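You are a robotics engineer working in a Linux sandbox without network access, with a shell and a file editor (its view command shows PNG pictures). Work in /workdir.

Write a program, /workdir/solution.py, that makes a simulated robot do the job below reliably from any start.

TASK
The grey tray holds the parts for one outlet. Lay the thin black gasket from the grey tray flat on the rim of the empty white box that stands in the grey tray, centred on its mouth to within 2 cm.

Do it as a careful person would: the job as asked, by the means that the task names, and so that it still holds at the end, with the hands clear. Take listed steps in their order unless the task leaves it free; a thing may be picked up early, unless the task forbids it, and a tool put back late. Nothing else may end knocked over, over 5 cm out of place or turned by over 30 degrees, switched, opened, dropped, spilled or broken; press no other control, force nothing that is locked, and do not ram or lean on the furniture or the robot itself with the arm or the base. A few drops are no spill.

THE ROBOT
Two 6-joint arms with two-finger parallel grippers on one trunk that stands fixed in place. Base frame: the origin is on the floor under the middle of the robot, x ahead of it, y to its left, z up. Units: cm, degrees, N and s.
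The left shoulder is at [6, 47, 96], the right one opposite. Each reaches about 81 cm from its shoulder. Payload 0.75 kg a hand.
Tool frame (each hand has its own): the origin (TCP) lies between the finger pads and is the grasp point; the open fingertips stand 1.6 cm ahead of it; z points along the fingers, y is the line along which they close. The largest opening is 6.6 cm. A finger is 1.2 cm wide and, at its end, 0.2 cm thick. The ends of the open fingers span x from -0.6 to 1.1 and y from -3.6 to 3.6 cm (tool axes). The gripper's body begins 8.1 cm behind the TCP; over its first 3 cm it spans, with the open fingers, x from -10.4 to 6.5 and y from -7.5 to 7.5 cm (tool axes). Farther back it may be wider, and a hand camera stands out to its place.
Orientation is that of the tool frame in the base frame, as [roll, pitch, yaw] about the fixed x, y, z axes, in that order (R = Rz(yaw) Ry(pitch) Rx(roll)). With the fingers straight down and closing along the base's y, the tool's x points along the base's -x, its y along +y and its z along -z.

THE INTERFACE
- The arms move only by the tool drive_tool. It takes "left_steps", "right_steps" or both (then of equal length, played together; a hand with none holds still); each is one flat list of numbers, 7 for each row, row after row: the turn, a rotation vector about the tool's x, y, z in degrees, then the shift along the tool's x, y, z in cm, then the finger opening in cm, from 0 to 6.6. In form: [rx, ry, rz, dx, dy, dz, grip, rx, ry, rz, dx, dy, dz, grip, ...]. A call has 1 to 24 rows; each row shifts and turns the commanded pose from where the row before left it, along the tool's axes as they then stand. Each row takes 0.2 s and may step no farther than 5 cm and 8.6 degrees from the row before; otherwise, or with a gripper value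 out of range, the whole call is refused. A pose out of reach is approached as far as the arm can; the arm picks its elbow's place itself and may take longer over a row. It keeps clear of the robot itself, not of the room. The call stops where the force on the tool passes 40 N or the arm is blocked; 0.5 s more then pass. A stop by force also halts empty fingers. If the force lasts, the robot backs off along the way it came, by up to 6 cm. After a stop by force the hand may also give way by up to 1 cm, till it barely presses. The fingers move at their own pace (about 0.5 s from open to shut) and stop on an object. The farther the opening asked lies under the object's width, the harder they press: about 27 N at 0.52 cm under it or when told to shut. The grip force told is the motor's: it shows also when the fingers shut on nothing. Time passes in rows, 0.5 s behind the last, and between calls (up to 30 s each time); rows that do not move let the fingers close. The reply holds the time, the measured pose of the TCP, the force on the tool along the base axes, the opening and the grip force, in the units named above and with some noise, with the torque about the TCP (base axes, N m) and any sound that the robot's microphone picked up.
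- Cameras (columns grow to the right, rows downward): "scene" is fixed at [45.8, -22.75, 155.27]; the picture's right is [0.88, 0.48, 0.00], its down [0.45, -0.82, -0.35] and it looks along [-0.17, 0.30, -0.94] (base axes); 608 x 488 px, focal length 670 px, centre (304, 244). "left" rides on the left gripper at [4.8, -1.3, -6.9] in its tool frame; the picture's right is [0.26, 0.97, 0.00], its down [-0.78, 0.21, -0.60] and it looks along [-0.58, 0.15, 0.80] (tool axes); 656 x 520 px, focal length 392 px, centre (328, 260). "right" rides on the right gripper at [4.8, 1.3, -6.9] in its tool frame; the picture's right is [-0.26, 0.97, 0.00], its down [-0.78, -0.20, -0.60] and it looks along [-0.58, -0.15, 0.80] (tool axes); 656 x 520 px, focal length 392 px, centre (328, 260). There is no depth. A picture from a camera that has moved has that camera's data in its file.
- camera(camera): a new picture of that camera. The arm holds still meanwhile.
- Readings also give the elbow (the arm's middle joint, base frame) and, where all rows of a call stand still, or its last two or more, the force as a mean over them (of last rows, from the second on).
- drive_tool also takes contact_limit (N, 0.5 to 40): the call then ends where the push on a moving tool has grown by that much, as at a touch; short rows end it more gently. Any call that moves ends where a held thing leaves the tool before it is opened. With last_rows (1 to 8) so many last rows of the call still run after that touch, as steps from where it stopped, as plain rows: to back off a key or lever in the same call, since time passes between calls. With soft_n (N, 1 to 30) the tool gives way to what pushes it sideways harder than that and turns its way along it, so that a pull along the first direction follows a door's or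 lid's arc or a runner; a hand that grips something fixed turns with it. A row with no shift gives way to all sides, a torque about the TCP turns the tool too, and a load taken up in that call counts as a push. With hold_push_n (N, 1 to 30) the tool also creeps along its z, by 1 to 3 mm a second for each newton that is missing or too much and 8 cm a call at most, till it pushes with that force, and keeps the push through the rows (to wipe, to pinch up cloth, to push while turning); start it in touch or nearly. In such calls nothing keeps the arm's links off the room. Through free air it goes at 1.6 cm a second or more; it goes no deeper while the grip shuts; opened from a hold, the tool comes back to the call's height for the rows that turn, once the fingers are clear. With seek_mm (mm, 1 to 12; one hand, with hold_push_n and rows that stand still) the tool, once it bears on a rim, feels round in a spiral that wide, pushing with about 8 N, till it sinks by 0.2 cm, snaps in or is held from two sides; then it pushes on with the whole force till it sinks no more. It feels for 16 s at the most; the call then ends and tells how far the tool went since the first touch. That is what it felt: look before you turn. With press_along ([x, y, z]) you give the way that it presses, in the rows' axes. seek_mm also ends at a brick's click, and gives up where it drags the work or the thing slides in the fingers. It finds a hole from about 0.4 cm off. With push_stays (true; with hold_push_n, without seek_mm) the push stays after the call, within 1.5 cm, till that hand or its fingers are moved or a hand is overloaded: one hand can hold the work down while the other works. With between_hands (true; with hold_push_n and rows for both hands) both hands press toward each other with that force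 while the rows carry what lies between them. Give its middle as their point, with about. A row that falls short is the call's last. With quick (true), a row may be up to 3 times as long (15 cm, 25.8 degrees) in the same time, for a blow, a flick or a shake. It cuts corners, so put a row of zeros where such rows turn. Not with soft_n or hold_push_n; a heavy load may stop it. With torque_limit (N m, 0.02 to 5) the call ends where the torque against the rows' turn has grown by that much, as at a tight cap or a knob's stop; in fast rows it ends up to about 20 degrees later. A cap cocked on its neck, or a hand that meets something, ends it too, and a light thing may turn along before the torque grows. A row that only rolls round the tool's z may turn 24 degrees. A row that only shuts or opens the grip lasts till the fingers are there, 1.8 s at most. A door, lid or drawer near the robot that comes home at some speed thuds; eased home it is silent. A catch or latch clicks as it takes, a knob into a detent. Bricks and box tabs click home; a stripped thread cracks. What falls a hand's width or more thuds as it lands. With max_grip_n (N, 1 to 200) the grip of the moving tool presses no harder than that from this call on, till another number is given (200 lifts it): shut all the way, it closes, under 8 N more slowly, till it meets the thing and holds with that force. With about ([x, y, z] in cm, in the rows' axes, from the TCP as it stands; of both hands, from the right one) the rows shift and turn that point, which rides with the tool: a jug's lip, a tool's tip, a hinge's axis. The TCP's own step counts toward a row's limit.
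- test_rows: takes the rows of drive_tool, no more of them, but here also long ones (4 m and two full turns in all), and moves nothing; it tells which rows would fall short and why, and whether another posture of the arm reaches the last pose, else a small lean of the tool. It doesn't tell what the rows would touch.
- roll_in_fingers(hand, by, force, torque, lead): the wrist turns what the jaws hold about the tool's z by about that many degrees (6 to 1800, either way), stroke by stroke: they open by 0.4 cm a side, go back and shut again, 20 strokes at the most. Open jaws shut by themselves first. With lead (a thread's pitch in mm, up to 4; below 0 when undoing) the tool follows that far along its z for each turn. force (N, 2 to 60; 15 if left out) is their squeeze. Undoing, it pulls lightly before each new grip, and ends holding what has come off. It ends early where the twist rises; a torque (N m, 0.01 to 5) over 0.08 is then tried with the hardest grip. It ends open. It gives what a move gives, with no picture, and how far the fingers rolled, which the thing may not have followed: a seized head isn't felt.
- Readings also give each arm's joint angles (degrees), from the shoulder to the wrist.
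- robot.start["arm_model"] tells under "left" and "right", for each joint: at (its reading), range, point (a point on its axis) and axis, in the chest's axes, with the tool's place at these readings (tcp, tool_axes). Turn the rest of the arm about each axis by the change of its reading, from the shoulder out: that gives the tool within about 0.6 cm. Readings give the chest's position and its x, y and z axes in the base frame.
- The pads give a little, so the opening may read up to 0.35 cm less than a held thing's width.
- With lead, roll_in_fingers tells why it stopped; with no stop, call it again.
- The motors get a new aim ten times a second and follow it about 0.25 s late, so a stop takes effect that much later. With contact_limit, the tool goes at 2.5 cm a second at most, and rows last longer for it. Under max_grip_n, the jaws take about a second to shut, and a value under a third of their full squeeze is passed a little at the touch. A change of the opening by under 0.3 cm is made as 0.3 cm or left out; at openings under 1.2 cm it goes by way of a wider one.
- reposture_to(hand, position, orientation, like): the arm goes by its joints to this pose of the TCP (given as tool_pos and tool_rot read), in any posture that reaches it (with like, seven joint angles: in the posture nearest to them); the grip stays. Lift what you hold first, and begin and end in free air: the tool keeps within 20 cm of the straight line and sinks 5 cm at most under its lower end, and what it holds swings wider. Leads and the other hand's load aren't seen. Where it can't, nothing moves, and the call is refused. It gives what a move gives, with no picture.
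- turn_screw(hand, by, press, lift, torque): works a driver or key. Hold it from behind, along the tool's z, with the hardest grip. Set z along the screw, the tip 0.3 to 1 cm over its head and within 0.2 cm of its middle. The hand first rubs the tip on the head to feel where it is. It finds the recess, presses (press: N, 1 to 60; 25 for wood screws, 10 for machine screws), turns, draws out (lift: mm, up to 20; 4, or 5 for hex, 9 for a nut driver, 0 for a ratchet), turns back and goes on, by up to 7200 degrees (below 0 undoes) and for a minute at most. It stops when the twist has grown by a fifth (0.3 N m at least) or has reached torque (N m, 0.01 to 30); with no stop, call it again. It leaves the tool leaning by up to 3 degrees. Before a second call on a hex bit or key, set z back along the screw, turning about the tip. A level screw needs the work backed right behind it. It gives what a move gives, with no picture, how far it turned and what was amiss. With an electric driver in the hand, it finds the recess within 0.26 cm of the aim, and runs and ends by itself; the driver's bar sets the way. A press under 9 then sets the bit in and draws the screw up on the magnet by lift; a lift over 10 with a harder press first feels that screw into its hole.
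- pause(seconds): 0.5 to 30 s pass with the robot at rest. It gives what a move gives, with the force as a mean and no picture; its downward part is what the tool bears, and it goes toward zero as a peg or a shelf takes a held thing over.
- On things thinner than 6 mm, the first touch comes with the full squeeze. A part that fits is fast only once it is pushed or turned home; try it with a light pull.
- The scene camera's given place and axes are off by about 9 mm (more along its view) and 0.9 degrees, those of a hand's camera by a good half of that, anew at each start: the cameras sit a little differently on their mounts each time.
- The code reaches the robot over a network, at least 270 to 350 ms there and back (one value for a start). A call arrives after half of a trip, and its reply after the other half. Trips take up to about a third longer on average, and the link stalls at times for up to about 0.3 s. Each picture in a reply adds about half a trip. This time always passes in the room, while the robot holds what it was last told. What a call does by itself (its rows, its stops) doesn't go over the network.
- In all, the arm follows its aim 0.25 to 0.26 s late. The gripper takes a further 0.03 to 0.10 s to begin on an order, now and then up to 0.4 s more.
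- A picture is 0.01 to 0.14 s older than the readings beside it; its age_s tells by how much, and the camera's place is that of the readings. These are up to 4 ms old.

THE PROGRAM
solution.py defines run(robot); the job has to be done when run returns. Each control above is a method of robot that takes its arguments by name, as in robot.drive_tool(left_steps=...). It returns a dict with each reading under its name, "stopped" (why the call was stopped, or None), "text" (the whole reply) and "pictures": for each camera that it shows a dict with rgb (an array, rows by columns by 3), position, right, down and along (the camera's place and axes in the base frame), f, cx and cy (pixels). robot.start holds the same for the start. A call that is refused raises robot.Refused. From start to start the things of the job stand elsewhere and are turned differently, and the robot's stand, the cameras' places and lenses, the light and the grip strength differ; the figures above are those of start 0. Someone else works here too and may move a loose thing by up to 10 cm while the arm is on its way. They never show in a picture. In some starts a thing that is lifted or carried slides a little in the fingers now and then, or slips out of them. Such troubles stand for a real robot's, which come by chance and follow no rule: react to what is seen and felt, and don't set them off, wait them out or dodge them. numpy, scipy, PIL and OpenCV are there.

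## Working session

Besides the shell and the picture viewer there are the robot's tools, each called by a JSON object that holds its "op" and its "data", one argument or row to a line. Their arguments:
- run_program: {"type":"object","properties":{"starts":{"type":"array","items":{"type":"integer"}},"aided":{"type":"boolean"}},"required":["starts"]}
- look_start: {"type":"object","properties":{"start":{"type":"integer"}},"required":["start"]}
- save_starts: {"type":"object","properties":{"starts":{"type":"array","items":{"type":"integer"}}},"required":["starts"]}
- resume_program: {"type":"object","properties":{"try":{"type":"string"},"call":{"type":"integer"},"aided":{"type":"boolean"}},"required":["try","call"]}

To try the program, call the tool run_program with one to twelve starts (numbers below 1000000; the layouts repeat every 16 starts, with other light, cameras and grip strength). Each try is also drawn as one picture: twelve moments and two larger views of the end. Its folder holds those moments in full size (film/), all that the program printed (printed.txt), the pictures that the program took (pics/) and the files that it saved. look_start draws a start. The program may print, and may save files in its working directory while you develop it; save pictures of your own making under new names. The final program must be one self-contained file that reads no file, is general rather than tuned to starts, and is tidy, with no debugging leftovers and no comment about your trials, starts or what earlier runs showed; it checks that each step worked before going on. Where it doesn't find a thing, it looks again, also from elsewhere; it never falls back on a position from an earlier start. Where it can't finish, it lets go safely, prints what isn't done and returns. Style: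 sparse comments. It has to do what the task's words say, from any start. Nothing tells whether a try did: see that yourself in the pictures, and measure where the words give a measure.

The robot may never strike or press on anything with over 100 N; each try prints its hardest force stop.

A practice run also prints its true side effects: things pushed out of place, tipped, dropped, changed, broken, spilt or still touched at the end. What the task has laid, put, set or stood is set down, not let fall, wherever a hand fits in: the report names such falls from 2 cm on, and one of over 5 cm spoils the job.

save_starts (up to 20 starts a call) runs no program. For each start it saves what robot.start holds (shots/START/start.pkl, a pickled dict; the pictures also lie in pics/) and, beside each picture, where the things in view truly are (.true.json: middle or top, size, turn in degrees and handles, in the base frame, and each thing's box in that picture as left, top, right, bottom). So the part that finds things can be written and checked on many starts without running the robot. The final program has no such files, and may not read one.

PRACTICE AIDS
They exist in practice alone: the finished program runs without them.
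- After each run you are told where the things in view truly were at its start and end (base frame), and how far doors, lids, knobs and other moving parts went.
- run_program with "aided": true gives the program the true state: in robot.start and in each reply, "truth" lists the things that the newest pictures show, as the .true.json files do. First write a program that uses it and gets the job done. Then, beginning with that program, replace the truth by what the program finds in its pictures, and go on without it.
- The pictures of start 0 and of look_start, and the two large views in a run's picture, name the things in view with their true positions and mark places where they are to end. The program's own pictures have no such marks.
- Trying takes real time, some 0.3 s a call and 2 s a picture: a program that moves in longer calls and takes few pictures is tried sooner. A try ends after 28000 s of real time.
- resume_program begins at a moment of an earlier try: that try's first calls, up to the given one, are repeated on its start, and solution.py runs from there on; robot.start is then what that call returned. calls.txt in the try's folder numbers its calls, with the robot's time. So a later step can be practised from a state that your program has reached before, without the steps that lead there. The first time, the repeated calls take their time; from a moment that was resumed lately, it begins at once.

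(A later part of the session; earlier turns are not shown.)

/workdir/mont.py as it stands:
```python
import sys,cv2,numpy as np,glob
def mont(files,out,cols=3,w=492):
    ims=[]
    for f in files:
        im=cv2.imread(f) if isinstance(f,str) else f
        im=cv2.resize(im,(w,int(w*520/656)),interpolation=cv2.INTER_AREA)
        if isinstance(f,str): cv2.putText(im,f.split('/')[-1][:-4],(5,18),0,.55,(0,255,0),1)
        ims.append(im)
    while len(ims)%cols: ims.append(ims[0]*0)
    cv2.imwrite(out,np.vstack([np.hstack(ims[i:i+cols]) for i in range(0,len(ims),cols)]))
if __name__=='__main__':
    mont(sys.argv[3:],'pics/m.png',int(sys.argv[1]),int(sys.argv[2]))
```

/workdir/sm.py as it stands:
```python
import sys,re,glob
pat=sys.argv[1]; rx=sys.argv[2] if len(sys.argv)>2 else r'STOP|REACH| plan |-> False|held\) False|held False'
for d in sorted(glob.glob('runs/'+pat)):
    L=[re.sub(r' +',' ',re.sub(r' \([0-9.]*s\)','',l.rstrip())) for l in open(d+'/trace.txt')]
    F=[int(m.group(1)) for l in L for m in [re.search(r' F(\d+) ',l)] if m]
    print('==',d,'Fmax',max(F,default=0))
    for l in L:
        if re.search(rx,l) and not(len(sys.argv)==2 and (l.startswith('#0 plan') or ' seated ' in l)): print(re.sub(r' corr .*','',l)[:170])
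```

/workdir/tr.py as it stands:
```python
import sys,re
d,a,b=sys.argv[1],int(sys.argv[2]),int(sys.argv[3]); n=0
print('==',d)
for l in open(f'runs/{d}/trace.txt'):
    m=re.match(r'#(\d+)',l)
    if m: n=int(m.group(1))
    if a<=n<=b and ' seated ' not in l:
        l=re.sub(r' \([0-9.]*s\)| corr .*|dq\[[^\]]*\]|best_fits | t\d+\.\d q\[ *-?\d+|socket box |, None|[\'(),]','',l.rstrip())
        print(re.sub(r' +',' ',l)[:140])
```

{"op": "run_program", "data": {
  "starts": [17,20,26,31,27,25],
  "aided": true
}}

```text
start 17: the program ran to its end; ended at 69 s after 24 calls; force stops 0; side effects: none; picture: runs/006_start17/film.png
truly, at the start (base frame, cm): gasket middle [42.7, -10.6, 78.4], turned -96.0 degrees; socket box rim top [41.5, -3.0, 82.5], turned -159.0 degrees; socket lid middle [42.4, -17.8, 81.8], turned to -0.0 degrees (shut 0.0, open 115.0); lidded socket middle [42.6, -17.8, 80.1], turned -90.0 degrees; screw middle [34.3, -14.9, 78.5], turned 88.0 degrees; screw middle [36.5, -11.6, 78.5], turned -2.0 degrees; cable gland middle [35.1, -2.8, 79.2], turned 125.0 degrees; screw middle [34.5, -10.5, 78.5], turned -87.0 degrees; grey parts tray middle [39.0, -10.6, 78.7], turned -90.0 degrees; screw middle [35.5, -9.3, 78.5], turned 158.0 degrees; socket box middle [41.5, -3.0, 80.4], turned -159.0 degrees; cross-head screwdriver middle [57.0, 13.4, 79.2], turned -96.0 degrees; gasket carton front flap middle [67.8, 7.3, 85.8], turned to 8.0 degrees (shut -90.0, open 8.0); socket lid middle [60.1, 26.2, 80.5], turned to -0.0 degrees (shut 0.0, open 115.0)
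truly, at the end (base frame, cm): gasket middle [42.0, -2.9, 82.6], turned -70.0 degrees; socket box rim top [41.7, -2.9, 82.5], turned -159.0 degrees; socket box middle [41.7, -2.9, 80.4], turned -159.0 degrees; cable gland middle [35.6, -2.7, 79.2], turned 125.0 degrees; grey parts tray middle [39.6, -10.5, 78.7], turned -90.0 degrees; screw middle [35.8, -9.3, 78.5], turned 12.0 degrees; socket lid middle [43.0, -17.7, 81.8], turned to -0.0 degrees (shut 0.0, open 115.0); screw middle [36.8, -11.5, 78.5], turned 6.0 degrees; screw middle [35.0, -10.3, 78.5], turned -79.0 degrees; lidded socket middle [43.2, -17.7, 80.1], turned -90.0 degrees; screw middle [34.7, -14.8, 78.5], turned -7.0 degrees; cross-head screwdriver middle [57.0, 13.4, 79.2], turned -96.0 degrees; socket with one screw standing middle [60.0, 29.5, 80.5], turned -100.0 degrees; gasket carton front flap middle [67.8, 7.3, 85.8], turned to 8.0 degrees (shut -90.0, open 8.0); lidded socket middle [59.9, 27.9, 80.5], turned -105.0 degrees; gasket middle [60.0, 27.4, 80.5], turned -99.0 degrees
truly, parts that move: socket lid turns from 0 (shut) to 115 (open) degrees: -0 at the start, -0 to -0 on the way, -0 at the end; gasket carton front flap turns from -90 (shut) to 8 (open) degrees: 8 at the start, 8 to 8 on the way, 8 at the end; socket lid turns from 0 (shut) to 115 (open) degrees: -0 at the start, -0 to -0 on the way, -0 at the end; screw carton front flap turns from -90 (shut) to 5 (open) degrees: 5 at the start, 5 to 5 on the way, 5 at the end; socket lid turns from 0 (shut) to 115 (open) degrees: -0 at the start, -0 to -0 on the way, -0 at the end; gasket carton right flap turns from -90 (shut) to 0 (open) degrees: 0 at the start, 0 to 0 on the way, 0 at the end; socket lid turns from 0 (shut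) to 115 (open) degrees: -0 at the start, -0 to -0 on the way, -0 at the end; socket lid turns from 0 (shut) to 115 (open) degrees: -0 at the start, -0 to -0 on the way, -0 at the end
Done: the gasket lies flat on the rim of the box.

start 20: the program ran to its end; ended at 66 s after 23 calls; force stops 0; side effects: none; picture: runs/006_start20/film.png
truly, at the start (base frame, cm): gasket middle [47.7, -10.6, 78.4], turned -96.0 degrees; socket box rim top [46.2, -3.4, 82.5], turned 22.0 degrees; socket lid middle [47.4, -17.8, 81.8], turned to -0.0 degrees (shut 0.0, open 115.0); lidded socket middle [47.6, -17.8, 80.1], turned -90.0 degrees; screw middle [39.3, -14.9, 78.5], turned 88.0 degrees; screw middle [41.5, -11.6, 78.5], turned -2.0 degrees; screw middle [39.5, -10.5, 78.5], turned -87.0 degrees; grey parts tray middle [44.0, -10.6, 78.7], turned -90.0 degrees; screw middle [40.5, -9.3, 78.5], turned 158.0 degrees; cable gland middle [40.1, -2.8, 79.2], turned 125.0 degrees; socket box middle [46.2, -3.4, 80.4], turned 22.0 degrees; cross-head screwdriver middle [62.0, 13.4, 79.2], turned -96.0 degrees; socket lid middle [65.1, 26.2, 80.5], turned to -0.0 degrees (shut 0.0, open 115.0); gasket middle [65.0, 27.4, 80.5], turned -99.0 degrees; lidded socket middle [64.9, 27.9, 80.5], turned -105.0 degrees; gasket carton front flap middle [72.8, 7.3, 85.8], turned to 8.0 degrees (shut -90.0, open 8.0)
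truly, at the end (base frame, cm): gasket middle [46.3, -3.3, 82.6], turned -68.0 degrees; socket box rim top [46.2, -3.3, 82.5], turned 22.0 degrees; socket box middle [46.2, -3.3, 80.4], turned 22.0 degrees; cable gland middle [40.3, -2.7, 79.2], turned 125.0 degrees; screw middle [40.6, -9.2, 78.5], turned 147.0 degrees; grey parts tray middle [44.1, -10.5, 78.7], turned -90.0 degrees; socket lid middle [47.5, -17.7, 81.8], turned to -0.0 degrees (shut 0.0, open 115.0); screw middle [41.6, -11.5, 78.5], turned 3.0 degrees; screw middle [39.6, -10.4, 78.5], turned -86.0 degrees; lidded socket middle [47.7, -17.7, 80.1], turned -90.0 degrees; screw middle [39.4, -14.8, 78.5], turned 87.0 degrees; cross-head screwdriver middle [62.0, 13.4, 79.2], turned -96.0 degrees; gasket carton front flap middle [72.8, 7.3, 85.8], turned to 8.0 degrees (shut -90.0, open 8.0); gasket carton right flap middle [76.5, 0.1, 85.5], turned to 0.0 degrees (shut -90.0, open 0.0); socket with one screw standing middle [65.0, 29.5, 80.5], turned -100.0 degrees; lidded socket middle [64.9, 27.9, 80.5], turned -105.0 degrees
truly, parts that move: socket lid turns from 0 (shut) to 115 (open) degrees: -0 at the start, -0 to -0 on the way, -0 at the end; socket lid turns from 0 (shut) to 115 (open) degrees: -0 at the start, -0 to -0 on the way, -0 at the end; gasket carton front flap turns from -90 (shut) to 8 (open) degrees: 8 at the start, 8 to 8 on the way, 8 at the end; screw carton front flap turns from -90 (shut) to 5 (open) degrees: 5 at the start, 5 to 5 on the way, 5 at the end; socket lid turns from 0 (shut) to 115 (open) degrees: -0 at the start, -0 to -0 on the way, -0 at the end; gasket carton right flap turns from -90 (shut) to 0 (open) degrees: 0 at the start, 0 to 0 on the way, 0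 at the end; socket lid turns from 0 (shut) to 115 (open) degrees: -0 at the start, -0 to -0 on the way, -0 at the end; socket lid turns from 0 (shut) to 115 (open) degrees: -0 at the start, -0 to -0 on the way, -0 at the end
Done: the gasket lies flat on the rim of the box.

start 26: the program ran to its end; ended at 111 s after 34 calls; force stops 0; side effects: none; picture: runs/006_start26/film.png
truly, at the start (base frame, cm): gasket middle [47.7, -0.6, 78.4], turned -96.0 degrees; socket box rim top [48.5, 5.4, 82.5], turned 168.0 degrees; socket lid middle [47.4, -7.8, 81.8], turned to -0.0 degrees (shut 0.0, open 115.0); lidded socket middle [47.6, -7.8, 80.1], turned -90.0 degrees; screw middle [39.3, -4.9, 78.5], turned 88.0 degrees; screw middle [41.5, -1.6, 78.5], turned -2.0 degrees; grey parts tray middle [44.0, -0.6, 78.7], turned -90.0 degrees; screw middle [40.5, 0.7, 78.5], turned 158.0 degrees; cable gland middle [40.1, 7.2, 79.2], turned 125.0 degrees; socket box middle [48.5, 5.4, 80.4], turned 168.0 degrees; cross-head screwdriver middle [62.0, 23.4, 79.2], turned -96.0 degrees; socket lid middle [65.1, 36.2, 80.5], turned to -0.0 degrees (shut 0.0, open 115.0); gasket middle [65.0, 37.4, 80.5], turned -99.0 degrees; lidded socket middle [64.9, 37.9, 80.5], turned -105.0 degrees; socket with one screw standing middle [65.0, 39.5, 80.5], turned -100.0 degrees; gasket carton front flap middle [72.8, 17.3, 85.8], turned to 8.0 degrees (shut -90.0, open 8.0)
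truly, at the end (base frame, cm): gasket middle [48.8, 5.3, 82.6], turned -101.0 degrees; socket box rim top [48.8, 5.3, 82.5], turned 168.0 degrees; socket box middle [48.8, 5.3, 80.4], turned 168.0 degrees; cable gland middle [40.6, 7.0, 79.2], turned 126.0 degrees; grey parts tray middle [44.6, -0.8, 78.7], turned -90.0 degrees; socket lid middle [48.0, -8.0, 81.8], turned to -0.0 degrees (shut 0.0, open 115.0); screw middle [40.8, 0.4, 78.5], turned 12.0 degrees; screw middle [41.9, -1.9, 78.5], turned 7.0 degrees; screw middle [40.4, -0.5, 78.5], turned -77.0 degrees; lidded socket middle [48.2, -8.0, 80.1], turned -89.0 degrees; cross-head screwdriver middle [62.0, 23.4, 79.2], turned -96.0 degrees; gasket carton front flap middle [72.8, 17.3, 85.8], turned to 8.0 degrees (shut -90.0, open 8.0); gasket carton right flap middle [76.5, 10.1, 85.5], turned to 0.0 degrees (shut -90.0, open 0.0); parts scale tare button middle [58.9, -52.0, 79.9], slid to -0.0 (shut 0.0, open 0.2); gasket middle [77.6, 14.2, 78.6], turned -118.0 degrees; gasket carton middle [77.5, 16.6, 80.7], turned -98.0 degrees
truly, parts that move: socket lid turns from 0 (shut) to 115 (open) degrees: -0 at the start, -0 to -0 on the way, -0 at the end; socket lid turns from 0 (shut) to 115 (open) degrees: -0 at the start, -0 to -0 on the way, -0 at the end; gasket carton front flap turns from -90 (shut) to 8 (open) degrees: 8 at the start, 8 to 8 on the way, 8 at the end; gland carton front flap turns from -90 (shut) to 11 (open) degrees: 11 at the start, 11 to 11 on the way, 11 at the end; screw carton front flap turns from -90 (shut) to 5 (open) degrees: 5 at the start, 5 to 5 on the way, 5 at the end; screw carton right flap turns from -90 (shut) to 13 (open) degrees: 13 at the start, 13 to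 13 on the way, 13 at the end; gland carton right flap turns from -90 (shut) to 0 (open) degrees: -3 at the start, -3 to -3 on the way, -3 at the end; gasket carton right flap turns from -90 (shut) to 0 (open) degrees: 0 at the start, 0 to 0 on the way, 0 at the end
Done: the gasket lies flat on the rim of the box.

start 31: the program ran to its end; ended at 67 s after 23 calls; force stops 0; side effects: none; picture: runs/006_start31/film.png
truly, at the start (base frame, cm): gasket middle [47.7, -5.6, 78.4], turned -96.0 degrees; socket box rim top [46.9, 2.8, 82.5], turned 159.0 degrees; cable gland middle [40.1, 2.2, 79.2], turned 125.0 degrees; socket lid middle [47.4, -12.8, 81.8], turned to -0.0 degrees (shut 0.0, open 115.0); screw middle [39.3, -9.9, 78.5], turned 88.0 degrees; screw middle [39.5, -5.5, 78.5], turned -87.0 degrees; socket box middle [46.9, 2.8, 80.4], turned 159.0 degrees; screw middle [41.5, -6.6, 78.5], turned -2.0 degrees; lidded socket middle [47.6, -12.8, 80.1], turned -90.0 degrees; screw middle [40.5, -4.3, 78.5], turned 158.0 degrees; grey parts tray middle [44.0, -5.6, 78.7], turned -90.0 degrees; cross-head screwdriver middle [62.0, 18.4, 79.2], turned -96.0 degrees; gasket carton front flap middle [72.8, 12.3, 85.8], turned to 8.0 degrees (shut -90.0, open 8.0); socket lid middle [65.1, 31.2, 80.5], turned to -0.0 degrees (shut 0.0, open 115.0); gasket middle [65.0, 32.4, 80.5], turned -99.0 degrees; lidded socket middle [64.9, 32.9, 80.5], turned -105.0 degrees
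truly, at the end (base frame, cm): gasket middle [47.3, 3.1, 82.6], turned -111.0 degrees; socket box rim top [47.2, 2.9, 82.5], turned 158.0 degrees; socket box middle [47.2, 2.9, 80.4], turned 158.0 degrees; cable gland middle [40.6, 2.3, 79.2], turned 124.0 degrees; screw middle [40.7, -4.2, 78.5], turned 8.0 degrees; grey parts tray middle [44.6, -5.5, 78.7], turned -90.0 degrees; socket lid middle [47.8, -12.7, 81.8], turned to -0.0 degrees (shut 0.0, open 115.0); screw middle [41.7, -6.5, 78.5], turned 9.0 degrees; screw middle [39.9, -5.4, 78.5], turned -78.0 degrees; lidded socket middle [48.0, -12.7, 80.1], turned -90.0 degrees; screw middle [39.7, -9.8, 78.5], turned 16.0 degrees; cross-head screwdriver middle [62.0, 18.4, 79.2], turned -96.0 degrees; gasket carton front flap middle [72.8, 12.3, 85.8], turned to 8.0 degrees (shut -90.0, open 8.0); socket with one screw standing middle [65.0, 34.5, 80.5], turned -100.0 degrees; lidded socket middle [64.9, 32.9, 80.5], turned -105.0 degrees; gasket middle [65.0, 32.4, 80.5], turned -99.0 degrees
truly, parts that move: socket lid turns from 0 (shut) to 115 (open) degrees: -0 at the start, -0 to -0 on the way, -0 at the end; gasket carton front flap turns from -90 (shut) to 8 (open) degrees: 8 at the start, 8 to 8 on the way, 8 at the end; socket lid turns from 0 (shut) to 115 (open) degrees: -0 at the start, -0 to -0 on the way, -0 at the end; screw carton front flap turns from -90 (shut) to 5 (open) degrees: 5 at the start, 5 to 5 on the way, 5 at the end; socket lid turns from 0 (shut) to 115 (open) degrees: -0 at the start, -0 to -0 on the way, -0 at the end; gasket carton right flap turns from -90 (shut) to 0 (open) degrees: 0 at the start, 0 to 0 on the way, 0 at the end
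Done: the gasket lies flat on the rim of the box.

start 27: the program ran to its end; ended at 62 s after 22 calls; force stops 0; side effects: none; picture: runs/006_start27/film.png
truly, at the start (base frame, cm): gasket middle [47.7, -0.6, 78.4], turned -96.0 degrees; socket box rim top [48.4, 5.5, 82.5], turned -107.0 degrees; socket lid middle [47.4, -7.8, 81.8], turned to -0.0 degrees (shut 0.0, open 115.0); screw middle [39.3, -4.9, 78.5], turned 88.0 degrees; lidded socket middle [47.6, -7.8, 80.1], turned -90.0 degrees; screw middle [39.5, -0.5, 78.5], turned -87.0 degrees; screw middle [41.5, -1.6, 78.5], turned -2.0 degrees; screw middle [40.5, 0.7, 78.5], turned 158.0 degrees; grey parts tray middle [44.0, -0.6, 78.7], turned -90.0 degrees; cable gland middle [40.1, 7.2, 79.2], turned 125.0 degrees; socket box middle [48.4, 5.5, 80.4], turned -107.0 degrees; cross-head screwdriver middle [62.0, 23.4, 79.2], turned -96.0 degrees; socket lid middle [65.1, 36.2, 80.5], turned to -0.0 degrees (shut 0.0, open 115.0); gasket middle [64.9, 37.4, 80.5], turned -99.0 degrees; lidded socket middle [64.9, 37.9, 80.5], turned -105.0 degrees; gasket carton front flap middle [72.8, 17.3, 85.8], turned to 8.0 degrees (shut -90.0, open 8.0)
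truly, at the end (base frame, cm): gasket middle [48.3, 5.8, 82.6], turned -107.0 degrees; socket box rim top [48.1, 5.7, 82.5], turned -107.0 degrees; socket box middle [48.1, 5.7, 80.4], turned -107.0 degrees; socket lid middle [47.4, -7.7, 81.8], turned to -0.0 degrees (shut 0.0, open 115.0); cable gland middle [40.2, 7.3, 79.2], turned 125.0 degrees; grey parts tray middle [44.0, -0.5, 78.7], turned -90.0 degrees; screw middle [40.5, 0.7, 78.5], turned 162.0 degrees; screw middle [41.5, -1.5, 78.5], turned -8.0 degrees; lidded socket middle [47.6, -7.7, 80.1], turned -90.0 degrees; screw middle [39.5, -0.5, 78.5], turned -89.0 degrees; screw middle [39.3, -4.9, 78.5], turned 89.0 degrees; cross-head screwdriver middle [62.0, 23.4, 79.2], turned -96.0 degrees; gasket carton front flap middle [72.8, 17.3, 85.8], turned to 8.0 degrees (shut -90.0, open 8.0); gasket carton right flap middle [76.5, 10.1, 85.5], turned to 0.0 degrees (shut -90.0, open 0.0); lidded socket middle [64.9, 37.9, 80.5], turned -105.0 degrees; gasket middle [64.9, 37.4, 80.5], turned -99.0 degrees
truly, parts that move: socket lid turns from 0 (shut) to 115 (open) degrees: -0 at the start, -0 to -0 on the way, -0 at the end; socket lid turns from 0 (shut) to 115 (open) degrees: -0 at the start, -0 to -0 on the way, -0 at the end; gasket carton front flap turns from -90 (shut) to 8 (open) degrees: 8 at the start, 8 to 8 on the way, 8 at the end; gland carton front flap turns from -90 (shut) to 11 (open) degrees: 11 at the start, 11 to 11 on the way, 11 at the end; gasket carton right flap turns from -90 (shut) to 0 (open) degrees: 0 at the start, 0 to 0 on the way, 0 at the end; socket lid turns from 0 (shut) to 115 (open) degrees: -0 at the start, -0 to -0 on the way, -0 at the end; socket lid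 turns from 0 (shut) to 115 (open) degrees: -0 at the start, -0 to -0 on the way, -0 at the end
Done: the gasket lies flat on the rim of the box.

start 25: the program ran to its end; ended at 122 s after 40 calls; force stops 0; side effects: none; picture: runs/006_start25/film.png
truly, at the start (base frame, cm): gasket middle [42.7, -5.6, 78.4], turned -96.0 degrees; socket box rim top [43.3, 2.5, 82.5], turned 36.0 degrees; socket lid middle [42.4, -12.8, 81.8], turned to -0.0 degrees (shut 0.0, open 115.0); lidded socket middle [42.6, -12.8, 80.1], turned -90.0 degrees; grey parts tray middle [39.0, -5.6, 78.7], turned -90.0 degrees; socket box middle [43.3, 2.5, 80.4], turned 36.0 degrees; cable gland middle [35.1, 2.2, 79.2], turned 125.0 degrees; cross-head screwdriver middle [57.0, 18.4, 79.2], turned -96.0 degrees; screw middle [58.1, 32.1, 82.4], turned 91.0 degrees; socket lid middle [60.1, 31.2, 80.5], turned to -0.0 degrees (shut 0.0, open 115.0); gasket middle [60.0, 32.4, 80.5], turned -99.0 degrees; lidded socket middle [59.9, 32.9, 80.5], turned -105.0 degrees; socket with one screw standing middle [60.0, 34.5, 80.5], turned -100.0 degrees; gasket carton front flap middle [67.8, 12.3, 85.8], turned to 8.0 degrees (shut -90.0, open 8.0); gland carton front flap middle [68.2, 27.6, 85.7], turned to 11.0 degrees (shut -90.0, open 11.0); gland carton right flap middle [73.2, 21.0, 85.5], turned to -3.0 degrees (shut -90.0, open 0.0)
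truly, at the end (base frame, cm): gasket middle [43.8, 3.1, 82.6], turned 110.0 degrees; socket box rim top [43.7, 3.0, 82.5], turned 20.0 degrees; socket box middle [43.7, 3.0, 80.4], turned 20.0 degrees; cable gland middle [35.2, 2.5, 79.2], turned 123.0 degrees; screw middle [35.6, -4.2, 78.5], turned 117.0 degrees; grey parts tray middle [39.2, -5.5, 78.7], turned -90.0 degrees; socket lid middle [42.5, -12.7, 81.8], turned to -0.0 degrees (shut 0.0, open 115.0); screw middle [36.6, -6.5, 78.5], turned 5.0 degrees; screw middle [34.6, -5.4, 78.5], turned -85.0 degrees; lidded socket middle [42.7, -12.7, 80.1], turned -90.0 degrees; screw middle [34.4, -9.8, 78.5], turned 86.0 degrees; cross-head screwdriver middle [57.0, 18.4, 79.2], turned -96.0 degrees; screw middle [58.1, 32.1, 82.4], turned 91.0 degrees; socket with one screw standing middle [60.0, 34.5, 80.5], turned -100.0 degrees; lidded socket middle [59.9, 32.9, 80.5], turned -105.0 degrees; gasket middle [60.0, 32.4, 80.5], turned -99.0 degrees
truly, parts that move: socket lid turns from 0 (shut) to 115 (open) degrees: -0 at the start, -0 to -0 on the way, -0 at the end; socket lid turns from 0 (shut) to 115 (open) degrees: -0 at the start, -0 to -0 on the way, -0 at the end; gasket carton front flap turns from -90 (shut) to 8 (open) degrees: 8 at the start, 8 to 8 on the way, 8 at the end; gland carton front flap turns from -90 (shut) to 11 (open) degrees: 11 at the start, 11 to 11 on the way, 11 at the end; gland carton right flap turns from -90 (shut) to 0 (open) degrees: -3 at the start, -3 to -3 on the way, -3 at the end; screw carton front flap turns from -90 (shut) to 5 (open) degrees: 5 at the start, 5 to 5 on the way, 5 at the end; socket carton front flap turns from -90 (shut) to 54 (open) degrees: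 54 at the start, 54 to 54 on the way, 54 at the end; screw carton right flap turns from -90 (shut) to 13 (open) degrees: 13 at the start, 13 to 13 on the way, 13 at the end
Done: the gasket lies flat on the rim of the box.
```

```bash
cd /workdir && python3 sm.py '006_*'; python3 tr.py 006_start25 3 32
```

```text
== runs/006_start17 Fmax 20
#4 plan right cost 0.4 lean 0 toolx [0.11 0.99 0. ] at [-2.29 0.09 1.55]
== runs/006_start20 Fmax 23
#4 plan right cost 1.9 lean 15 toolx [0.09 0.96 0.26] at [-2.3 0.01 1.58]
== runs/006_start25 Fmax 21
#3 plan right cost 4.4 lean 21 toolx [0.09 0.93 0.36] at [-2.31 -0.14 1.56]
 STOP stopped in row 10 (right hand): the held thing left the tool; the commanded pose is now the measured one
#15 place -> False rim [43.24 2.02 82.25]y36.8t0.1 gasket [42.78 -6.09 78.04]y84.4t0.3
#21 plan right cost 3.3 lean 24 toolx [0.94 0.18 0.3 ] at [-0.75 1.58 2.18]
== runs/006_start26 Fmax 26
#4 plan left cost 14.5 lean 18 toolx [ 0.09 0.95 -0.31] at [-2.28 0.17 1.68]
#9 plan left cost 10.6 lean 15 toolx [ 0.09 0.96 -0.26] at [-2.29 0.11 1.66]
== runs/006_start27 Fmax 28
#3 plan right cost 13.3 lean 24 toolx [0.1 0.91 0.41] at [-2.32 -0.18 1.55]
== runs/006_start31 Fmax 25
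#4 plan right cost 5.3 lean 24 toolx [0.09 0.91 0.41] at [-2.32 -0.18 1.55]
== 006_start25
#3 0.0s other [ 5.15 1.13 -6.91]y0.3t0.1 m0.99 s1.00
#3 0.1s RIM [43.13 1.86 82.13]y37.4t1.4 m1.00 s1.00
#3 0.2s GASKET [42.69 -6.33 78.08]y85.3t1.3 m1.00 s1.00
#3 measure -> True rim [43.37 2.08 82.25]y36.8t0.1 gasket [42.9 -6.03 78.04]y84.7t0.1
#3 plan right cost 4.4 lean 21 toolx [0.09 0.93 0.36] at [-2.31 -0.14 1.56]
#4 swing r 33 83 17 49 130] dp[0.06 0.06 0.1 ] F4 w1.5
 truth [gasket [42.7 -5.6 78.4] -96.0 0 rim [43.3 2.5 82.5] 36.0]
#5 0.0s RIM
#5 0.0s GASKET [42.8 -6.1 78.02]y84.5t0.2 m1.00 s0.68
#5 approach -> True rim [43.27 2.01 82.23]y36.8t0.1 gasket [42.8 -6.1 78.02]y84.5t0.2
#6 swing r 38 85 19 44 127] dp[0.09 0.06 0.1 ] F3 w1.5
 truth [gasket [42.7 -5.6 78.4] -96.0 0 rim [43.3 2.5 82.5] 36.0]
#7 0.1s RIM
#7 0.0s GASKET [42.78 -6.09 78.04]y84.4t0.3 m0.98 s0.68
#7 approach -> True rim [43.24 2.02 82.25]y36.8t0.1 gasket [42.78 -6.09 78.04]y84.4t0.3
#8 swing r 39 85 21 42 126] dp[0.2 0.17 0.58] F5 w1.5
#10 swing r 38 85 21 43 127] dp[-0.06 0.05 0.01] F4 w0.26
 truth [gasket [42.8 -5.5 79.6] -96.0 0 rim [43.4 2.6 82.5] 36.0]
#11 0.1s GASKET [42.89 -5.95 79.23]y84.2t1.0 m0.93 s0.53
#11 track_held True held [-0.35 2.28 1.61] n [ 0.38 -0.02 -0.93]
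#11 pick -> True rim [43.24 2.02 82.25]y36.8t0.1 gasket [42.78 -6.09 78.04]y84.4t0.3
#12 swing r 34 84 19 49 129] dp[-0.15 -0.07 -0.14] F5 w0.26
 STOP stopped in row 10 right hand: the held thing left the tool; the commanded pose is now the measured one
#15 swing r 42 70 1 52 -59] dp[ 0.44 -3.61 -0.62] F9 w0.0
#15 place -> False rim [43.24 2.02 82.25]y36.8t0.1 gasket [42.78 -6.09 78.04]y84.4t0.3
#17 swing r 40 69 1 54 -58] dp[-0.03 -0.01 0.3 ] F12 w1.5
#17 put_back -> None rim [43.24 2.02 82.25]y36.8t0.1 gasket [38.52 -0.08 82.61]y-65.8t35.4
#18 swing r 38 67 2 58 -58] dp[-0.03 0.04 0.12] F8 w1.5
#20 swing r 35 57 -21 69 -145] dp[-0. -0.01 0.09] F2 w6.58
 truth [gasket [38.1 0.5 79.3] 107.0 18 rim [43.4 2.6 82.5] 36.0]
#21 0.1s RIM [43.68 1.75 82.21]y35.2t0.3 m1.00 s1.00
#21 0.1s GASKET [38.4 -0.35 78.9 ]y16.2t17.7 m0.93 s1.00
#21 measure -> True rim [43.68 1.75 82.21]y35.2t0.3 gasket [38.4 -0.35 78.9 ]y16.2t17.7
#21 plan right cost 3.3 lean 24 toolx [0.94 0.18 0.3 ] at [-0.75 1.58 2.18]
#22 swing r 35 78 1 43 -139] dp[0.11 0.16 0.23] F3 w1.5
 truth [gasket [38.1 0.5 79.3] 107.0 18 rim [43.4 2.6 82.5] 36.0]
#23 0.0s RIM [43.47 2.02 82.1 ]y35.9t0.3 m0.85 s0.41
#23 0.0s GASKET [38.18 -0.09 78.85]y16.8t17.7 m0.88 s0.64
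#23 approach -> True rim [43.46 2. 82.15]y35.2t0.3 gasket [38.18 -0.09 78.85]y16.8t17.7
#24 swing r 39 79 2 38 -139] dp[0.1 0.06 0.16] F2 w1.5
 truth [gasket [38.1 0.5 79.3] 107.0 18 rim [43.4 2.6 82.5] 36.0]
#25 0.0s RIM [43.47 2.26 81.76]y35.9t0.3 m0.98 s0.29
#25 0.0s GASKET [38.2 -0.02 78.87]y16.8t17.3 m0.94 s0.60
#25 approach -> True rim [43.48 2.07 82.17]y35.2t0.3 gasket [38.2 -0.02 78.87]y16.8t17.3
#26 swing r 42 80 1 36 -139] dp[ 0.07 -0.05 0.12] F9 w1.5
#28 swing r 41 79 1 38 -139] dp[ 0.09 -0.1 -0.18] F11 w0.46
 truth [gasket [38.4 0.4 80.4] 111.0 16 rim [43.7 3.0 82.5] 20.0]
#29 0.1s GASKET [38.57 -0.14 79.98]y20.5t14.4 m0.94 s0.58
#29 track_held True held [0.14 2.23 1.18] n [ 0.37 -0.04 -0.93]
#29 pick -> True rim [43.48 2.07 82.17]y35.2t0.3 gasket [38.2 -0.02 78.87]y16.8t17.3
#30 swing r 37 78 1 43 -139] dp[-0.02 -0.09 -0.13] F5 w0.46
#31 swing r 46 61 -9 53 -149] dp[ 0.02 -0.04 0.08] F6 w0.46
 truth [gasket [41.5 2.6 84.0] 125.0 2 rim [43.7 3.0 82.5] 20.0]
#32 0.1s GASKET [41.73 1.97 83.59]y35.1t0.7 m0.87 s0.58
#32 track_held True held [0.13 2.23 1.18] n [ 0.37 -0.03 -0.93]
#32 0.1s RIM [43.96 2.36 82.16]y109.5t0.2 m0.82 s0.56
```

```bash
cd /workdir && for s in 17 31 20; do python3 tr.py 006_start$s 7 12 | grep -v RIM; done
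```

```text
== 006_start17
#7 0.0s GASKET [ 42.21 -10.03 78.49]y84.6t0.6 m0.99 s0.83
#7 approach -> True rim [41.06 -2.44 82.71]y20.4t0.1 gasket [ 42.21 -10.03 78.49]y84.6t0.6
#8 swing r 37 82 2 57 143] dp[-0.04 -0.02 0.09] F10 w1.47
 truth [gasket [42.7 -10.6 78.4] -96.0 0 rim [41.5 -3.0 82.5] -159.0]
#9 0.0s GASKET [ 42.26 -10.1 78.47]y84.4t0.6 m0.97 s0.65
#9 approach -> True rim [41.11 -2.5 82.68]y20.4t0.1 gasket [ 42.26 -10.1 78.47]y84.4t0.6
#10 swing r 39 83 2 55 143] dp[0.17 0.12 0.58] F8 w1.5
#12 swing r 38 82 2 56 143] dp[-0.04 -0.04 0.01] F11 w0.48
 truth [gasket [42.8 -10.4 80.1] -100.0 4 rim [41.9 -2.9 82.5] -159.0]
== 006_start31
#7 swing r 43 75 17 47 123] dp[-0.07 0.12 0.07] F6 w1.48
 truth [gasket [47.7 -5.6 78.4] -96.0 0 rim [46.9 2.8 82.5] 159.0]
#8 0.0s GASKET [47.18 -5.5 77.43]y86.3t0.4 m0.99 s0.69
#8 approach -> True rim [46.36 2.93 81.54]y69.1t0.1 gasket [47.18 -5.5 77.43]y86.3t0.4
#9 swing r 45 76 18 44 122] dp[0.24 0.19 0.62] F5 w1.48
#11 swing r 43 76 17 45 123] dp[-0.02 -0.04 0.07] F2 w0.28
 truth [gasket [47.9 -5.5 79.9] -96.0 3 rim [47.3 2.9 82.5] 159.0]
#12 0.1s GASKET [47.37 -5.39 78.97]y85.8t2.7 m0.98 s0.53
#12 track_held True held [-0.21 2.29 1.4 ] n [ 0.44 -0.03 -0.9 ]
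#12 pick -> True rim [46.36 2.93 81.54]y69.1t0.1 gasket [47.18 -5.5 77.43]y86.3t0.4
== 006_start20
#7 swing r 40 79 12 52 131] dp[0.09 0.06 0.03] F10 w1.48
 truth [gasket [47.7 -10.6 78.4] -96.0 0 rim [46.2 -3.4 82.5] 22.0]
#8 0.0s GASKET [ 47.64 -10.89 78.18]y84.4t0.3 m0.97 s0.70
#8 approach -> True rim [46.1 -3.7 82.39]y22.5t0.2 gasket [ 47.64 -10.89 78.18]y84.4t0.3
#9 swing r 42 79 13 50 130] dp[0.22 0.12 0.55] F3 w1.48
#11 swing r 40 79 13 51 131] dp[-0.05 -0.1 -0.13] F3 w0.28
 truth [gasket [47.9 -10.6 79.6] -96.0 2 rim [46.3 -3.3 82.5] 22.0]
#12 0.1s GASKET [ 47.83 -10.85 79.43]y84.4t2.7 m0.83 s0.60
#12 track_held True held [-0.15 2.3 1.46] n [ 0.28 -0.03 -0.96]
#12 pick -> True rim [46.1 -3.7 82.39]y22.5t0.2 gasket [ 47.64 -10.89 78.18]y84.4t0.3
```

```bash
cd /workdir && python3 mont.py 3 492 runs/006_start25/ov0{21,25,29}.jpg runs/006_start26/ov0{04,09}.jpg runs/006_start27/ov003.jpg; python3 tr.py 006_start26 4 16 | grep -v truth; python3 tr.py 006_start27 5 12 | grep -v RIM
```

```text
== 006_start26
#4 0.0s other [ 5.33 1.65 -7.33]y0.2t0.6 m1.00 s1.00
#4 0.1s RIM [48.44 4.99 82.46]y76.3t2.5 m0.99 s1.00
#4 0.1s GASKET [47.27 -0.89 78.19]y82.1t2.8 m1.00 s1.00
#4 measure -> True rim [48.72 4.94 82.5 ]y78.9t0.2 gasket [48. -1.04 78.27]y84.7t0.2
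#4 plan left cost 14.5 lean 18 toolx [ 0.09 0.95 -0.31] at [-2.28 0.17 1.68]
#6 swing r 5 85 0 90 15] dp[-0.01 -0.05 0.15] F5 w6.59
#8 swing l 37 58 17 62 126] dp[ 0.07 0.13 -0.02] F16 w6.59
#9 0.0s other [ 4.81 -0.78 -6.4 ]y-0.3t0.4 m0.99 s1.00
#9 0.1s RIM [48.92 5.4 82.3 ]y78.7t2.7 m0.93 s1.00
#9 0.2s GASKET [48.37 -0.47 77.82]y84.5t3.1 m0.99 s1.00
#9 measure -> True rim [48.32 5.06 82.23]y78.9t0.2 gasket [47.6 -0.92 77.92]y84.7t0.2
#9 plan left cost 10.6 lean 15 toolx [ 0.09 0.96 -0.26] at [-2.29 0.11 1.66]
#12 swing l 57 37 8 75 -49] dp[ 0.08 -0.1 0.14] F24 w1.52
#13 0.0s RIM [48.29 4.64 82.35]y78.5t0.3 m0.85 s0.37
#13 0.0s GASKET [47.64 -1.41 78.12]y84.6t0.8 m0.86 s1.00
#13 approach -> True rim [48.37 4.57 82.43]y78.9t0.2 gasket [47.64 -1.41 78.12]y84.6t0.8
#14 swing l 60 41 8 69 -50] dp[ 0.08 -0.17 0.17] F3 w1.52
#15 0.0s RIM [48.23 4.64 82.36]y78.1t0.3 m0.78 s0.29
#15 0.0s GASKET [47.54 -1.42 78.17]y84.1t0.9 m0.96 s0.57
#15 approach -> True rim [48.26 4.55 82.48]y78.9t0.2 gasket [47.54 -1.42 78.17]y84.1t0.9
#16 swing l 60 43 9 65 -51] dp[ 0.21 -0.18 0.6 ] F11 w1.52
== 006_start27
#5 0.0s GASKET [47.94 -1.01 78.95]y83.4t0.2 m0.99 s0.58
#5 approach -> True rim [48.62 5.04 83.21]y72.9t0.2 gasket [47.94 -1.01 78.95]y83.4t0.2
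#6 swing r 48 65 24 50 129] dp[ 0. -0.08 -0.03] F6 w1.47
 truth [gasket [47.7 -0.6 78.4] -96.0 0 rim [48.4 5.5 82.5] -107.0]
#7 0.0s GASKET [48.02 -1.08 78.91]y82.9t0.2 m0.99 s0.62
#7 approach -> True rim [48.7 4.98 83.18]y72.9t0.2 gasket [48.02 -1.08 78.91]y82.9t0.2
#8 swing r 49 65 25 48 129] dp[0. 0.12 0.57] F13 w1.47
#10 swing r 48 65 25 49 129] dp[-0.02 0. -0.13] F2 w0.3
 truth [gasket [47.7 -0.5 79.6] -96.0 3 rim [48.4 5.6 82.5] -107.0]
#11 0.1s GASKET [48.03 -0.96 80.18]y82.6t3.6 m0.89 s0.47
#11 track_held True held [-0.23 2.28 1.44] n [ 0.42 -0.06 -0.91]
#11 pick -> True rim [48.7 4.98 83.18]y72.9t0.2 gasket [48.02 -1.08 78.91]y82.9t0.2
#12 swing r 45 64 23 54 132] dp[-0.05 -0.05 -0.36] F21 w0.3
```

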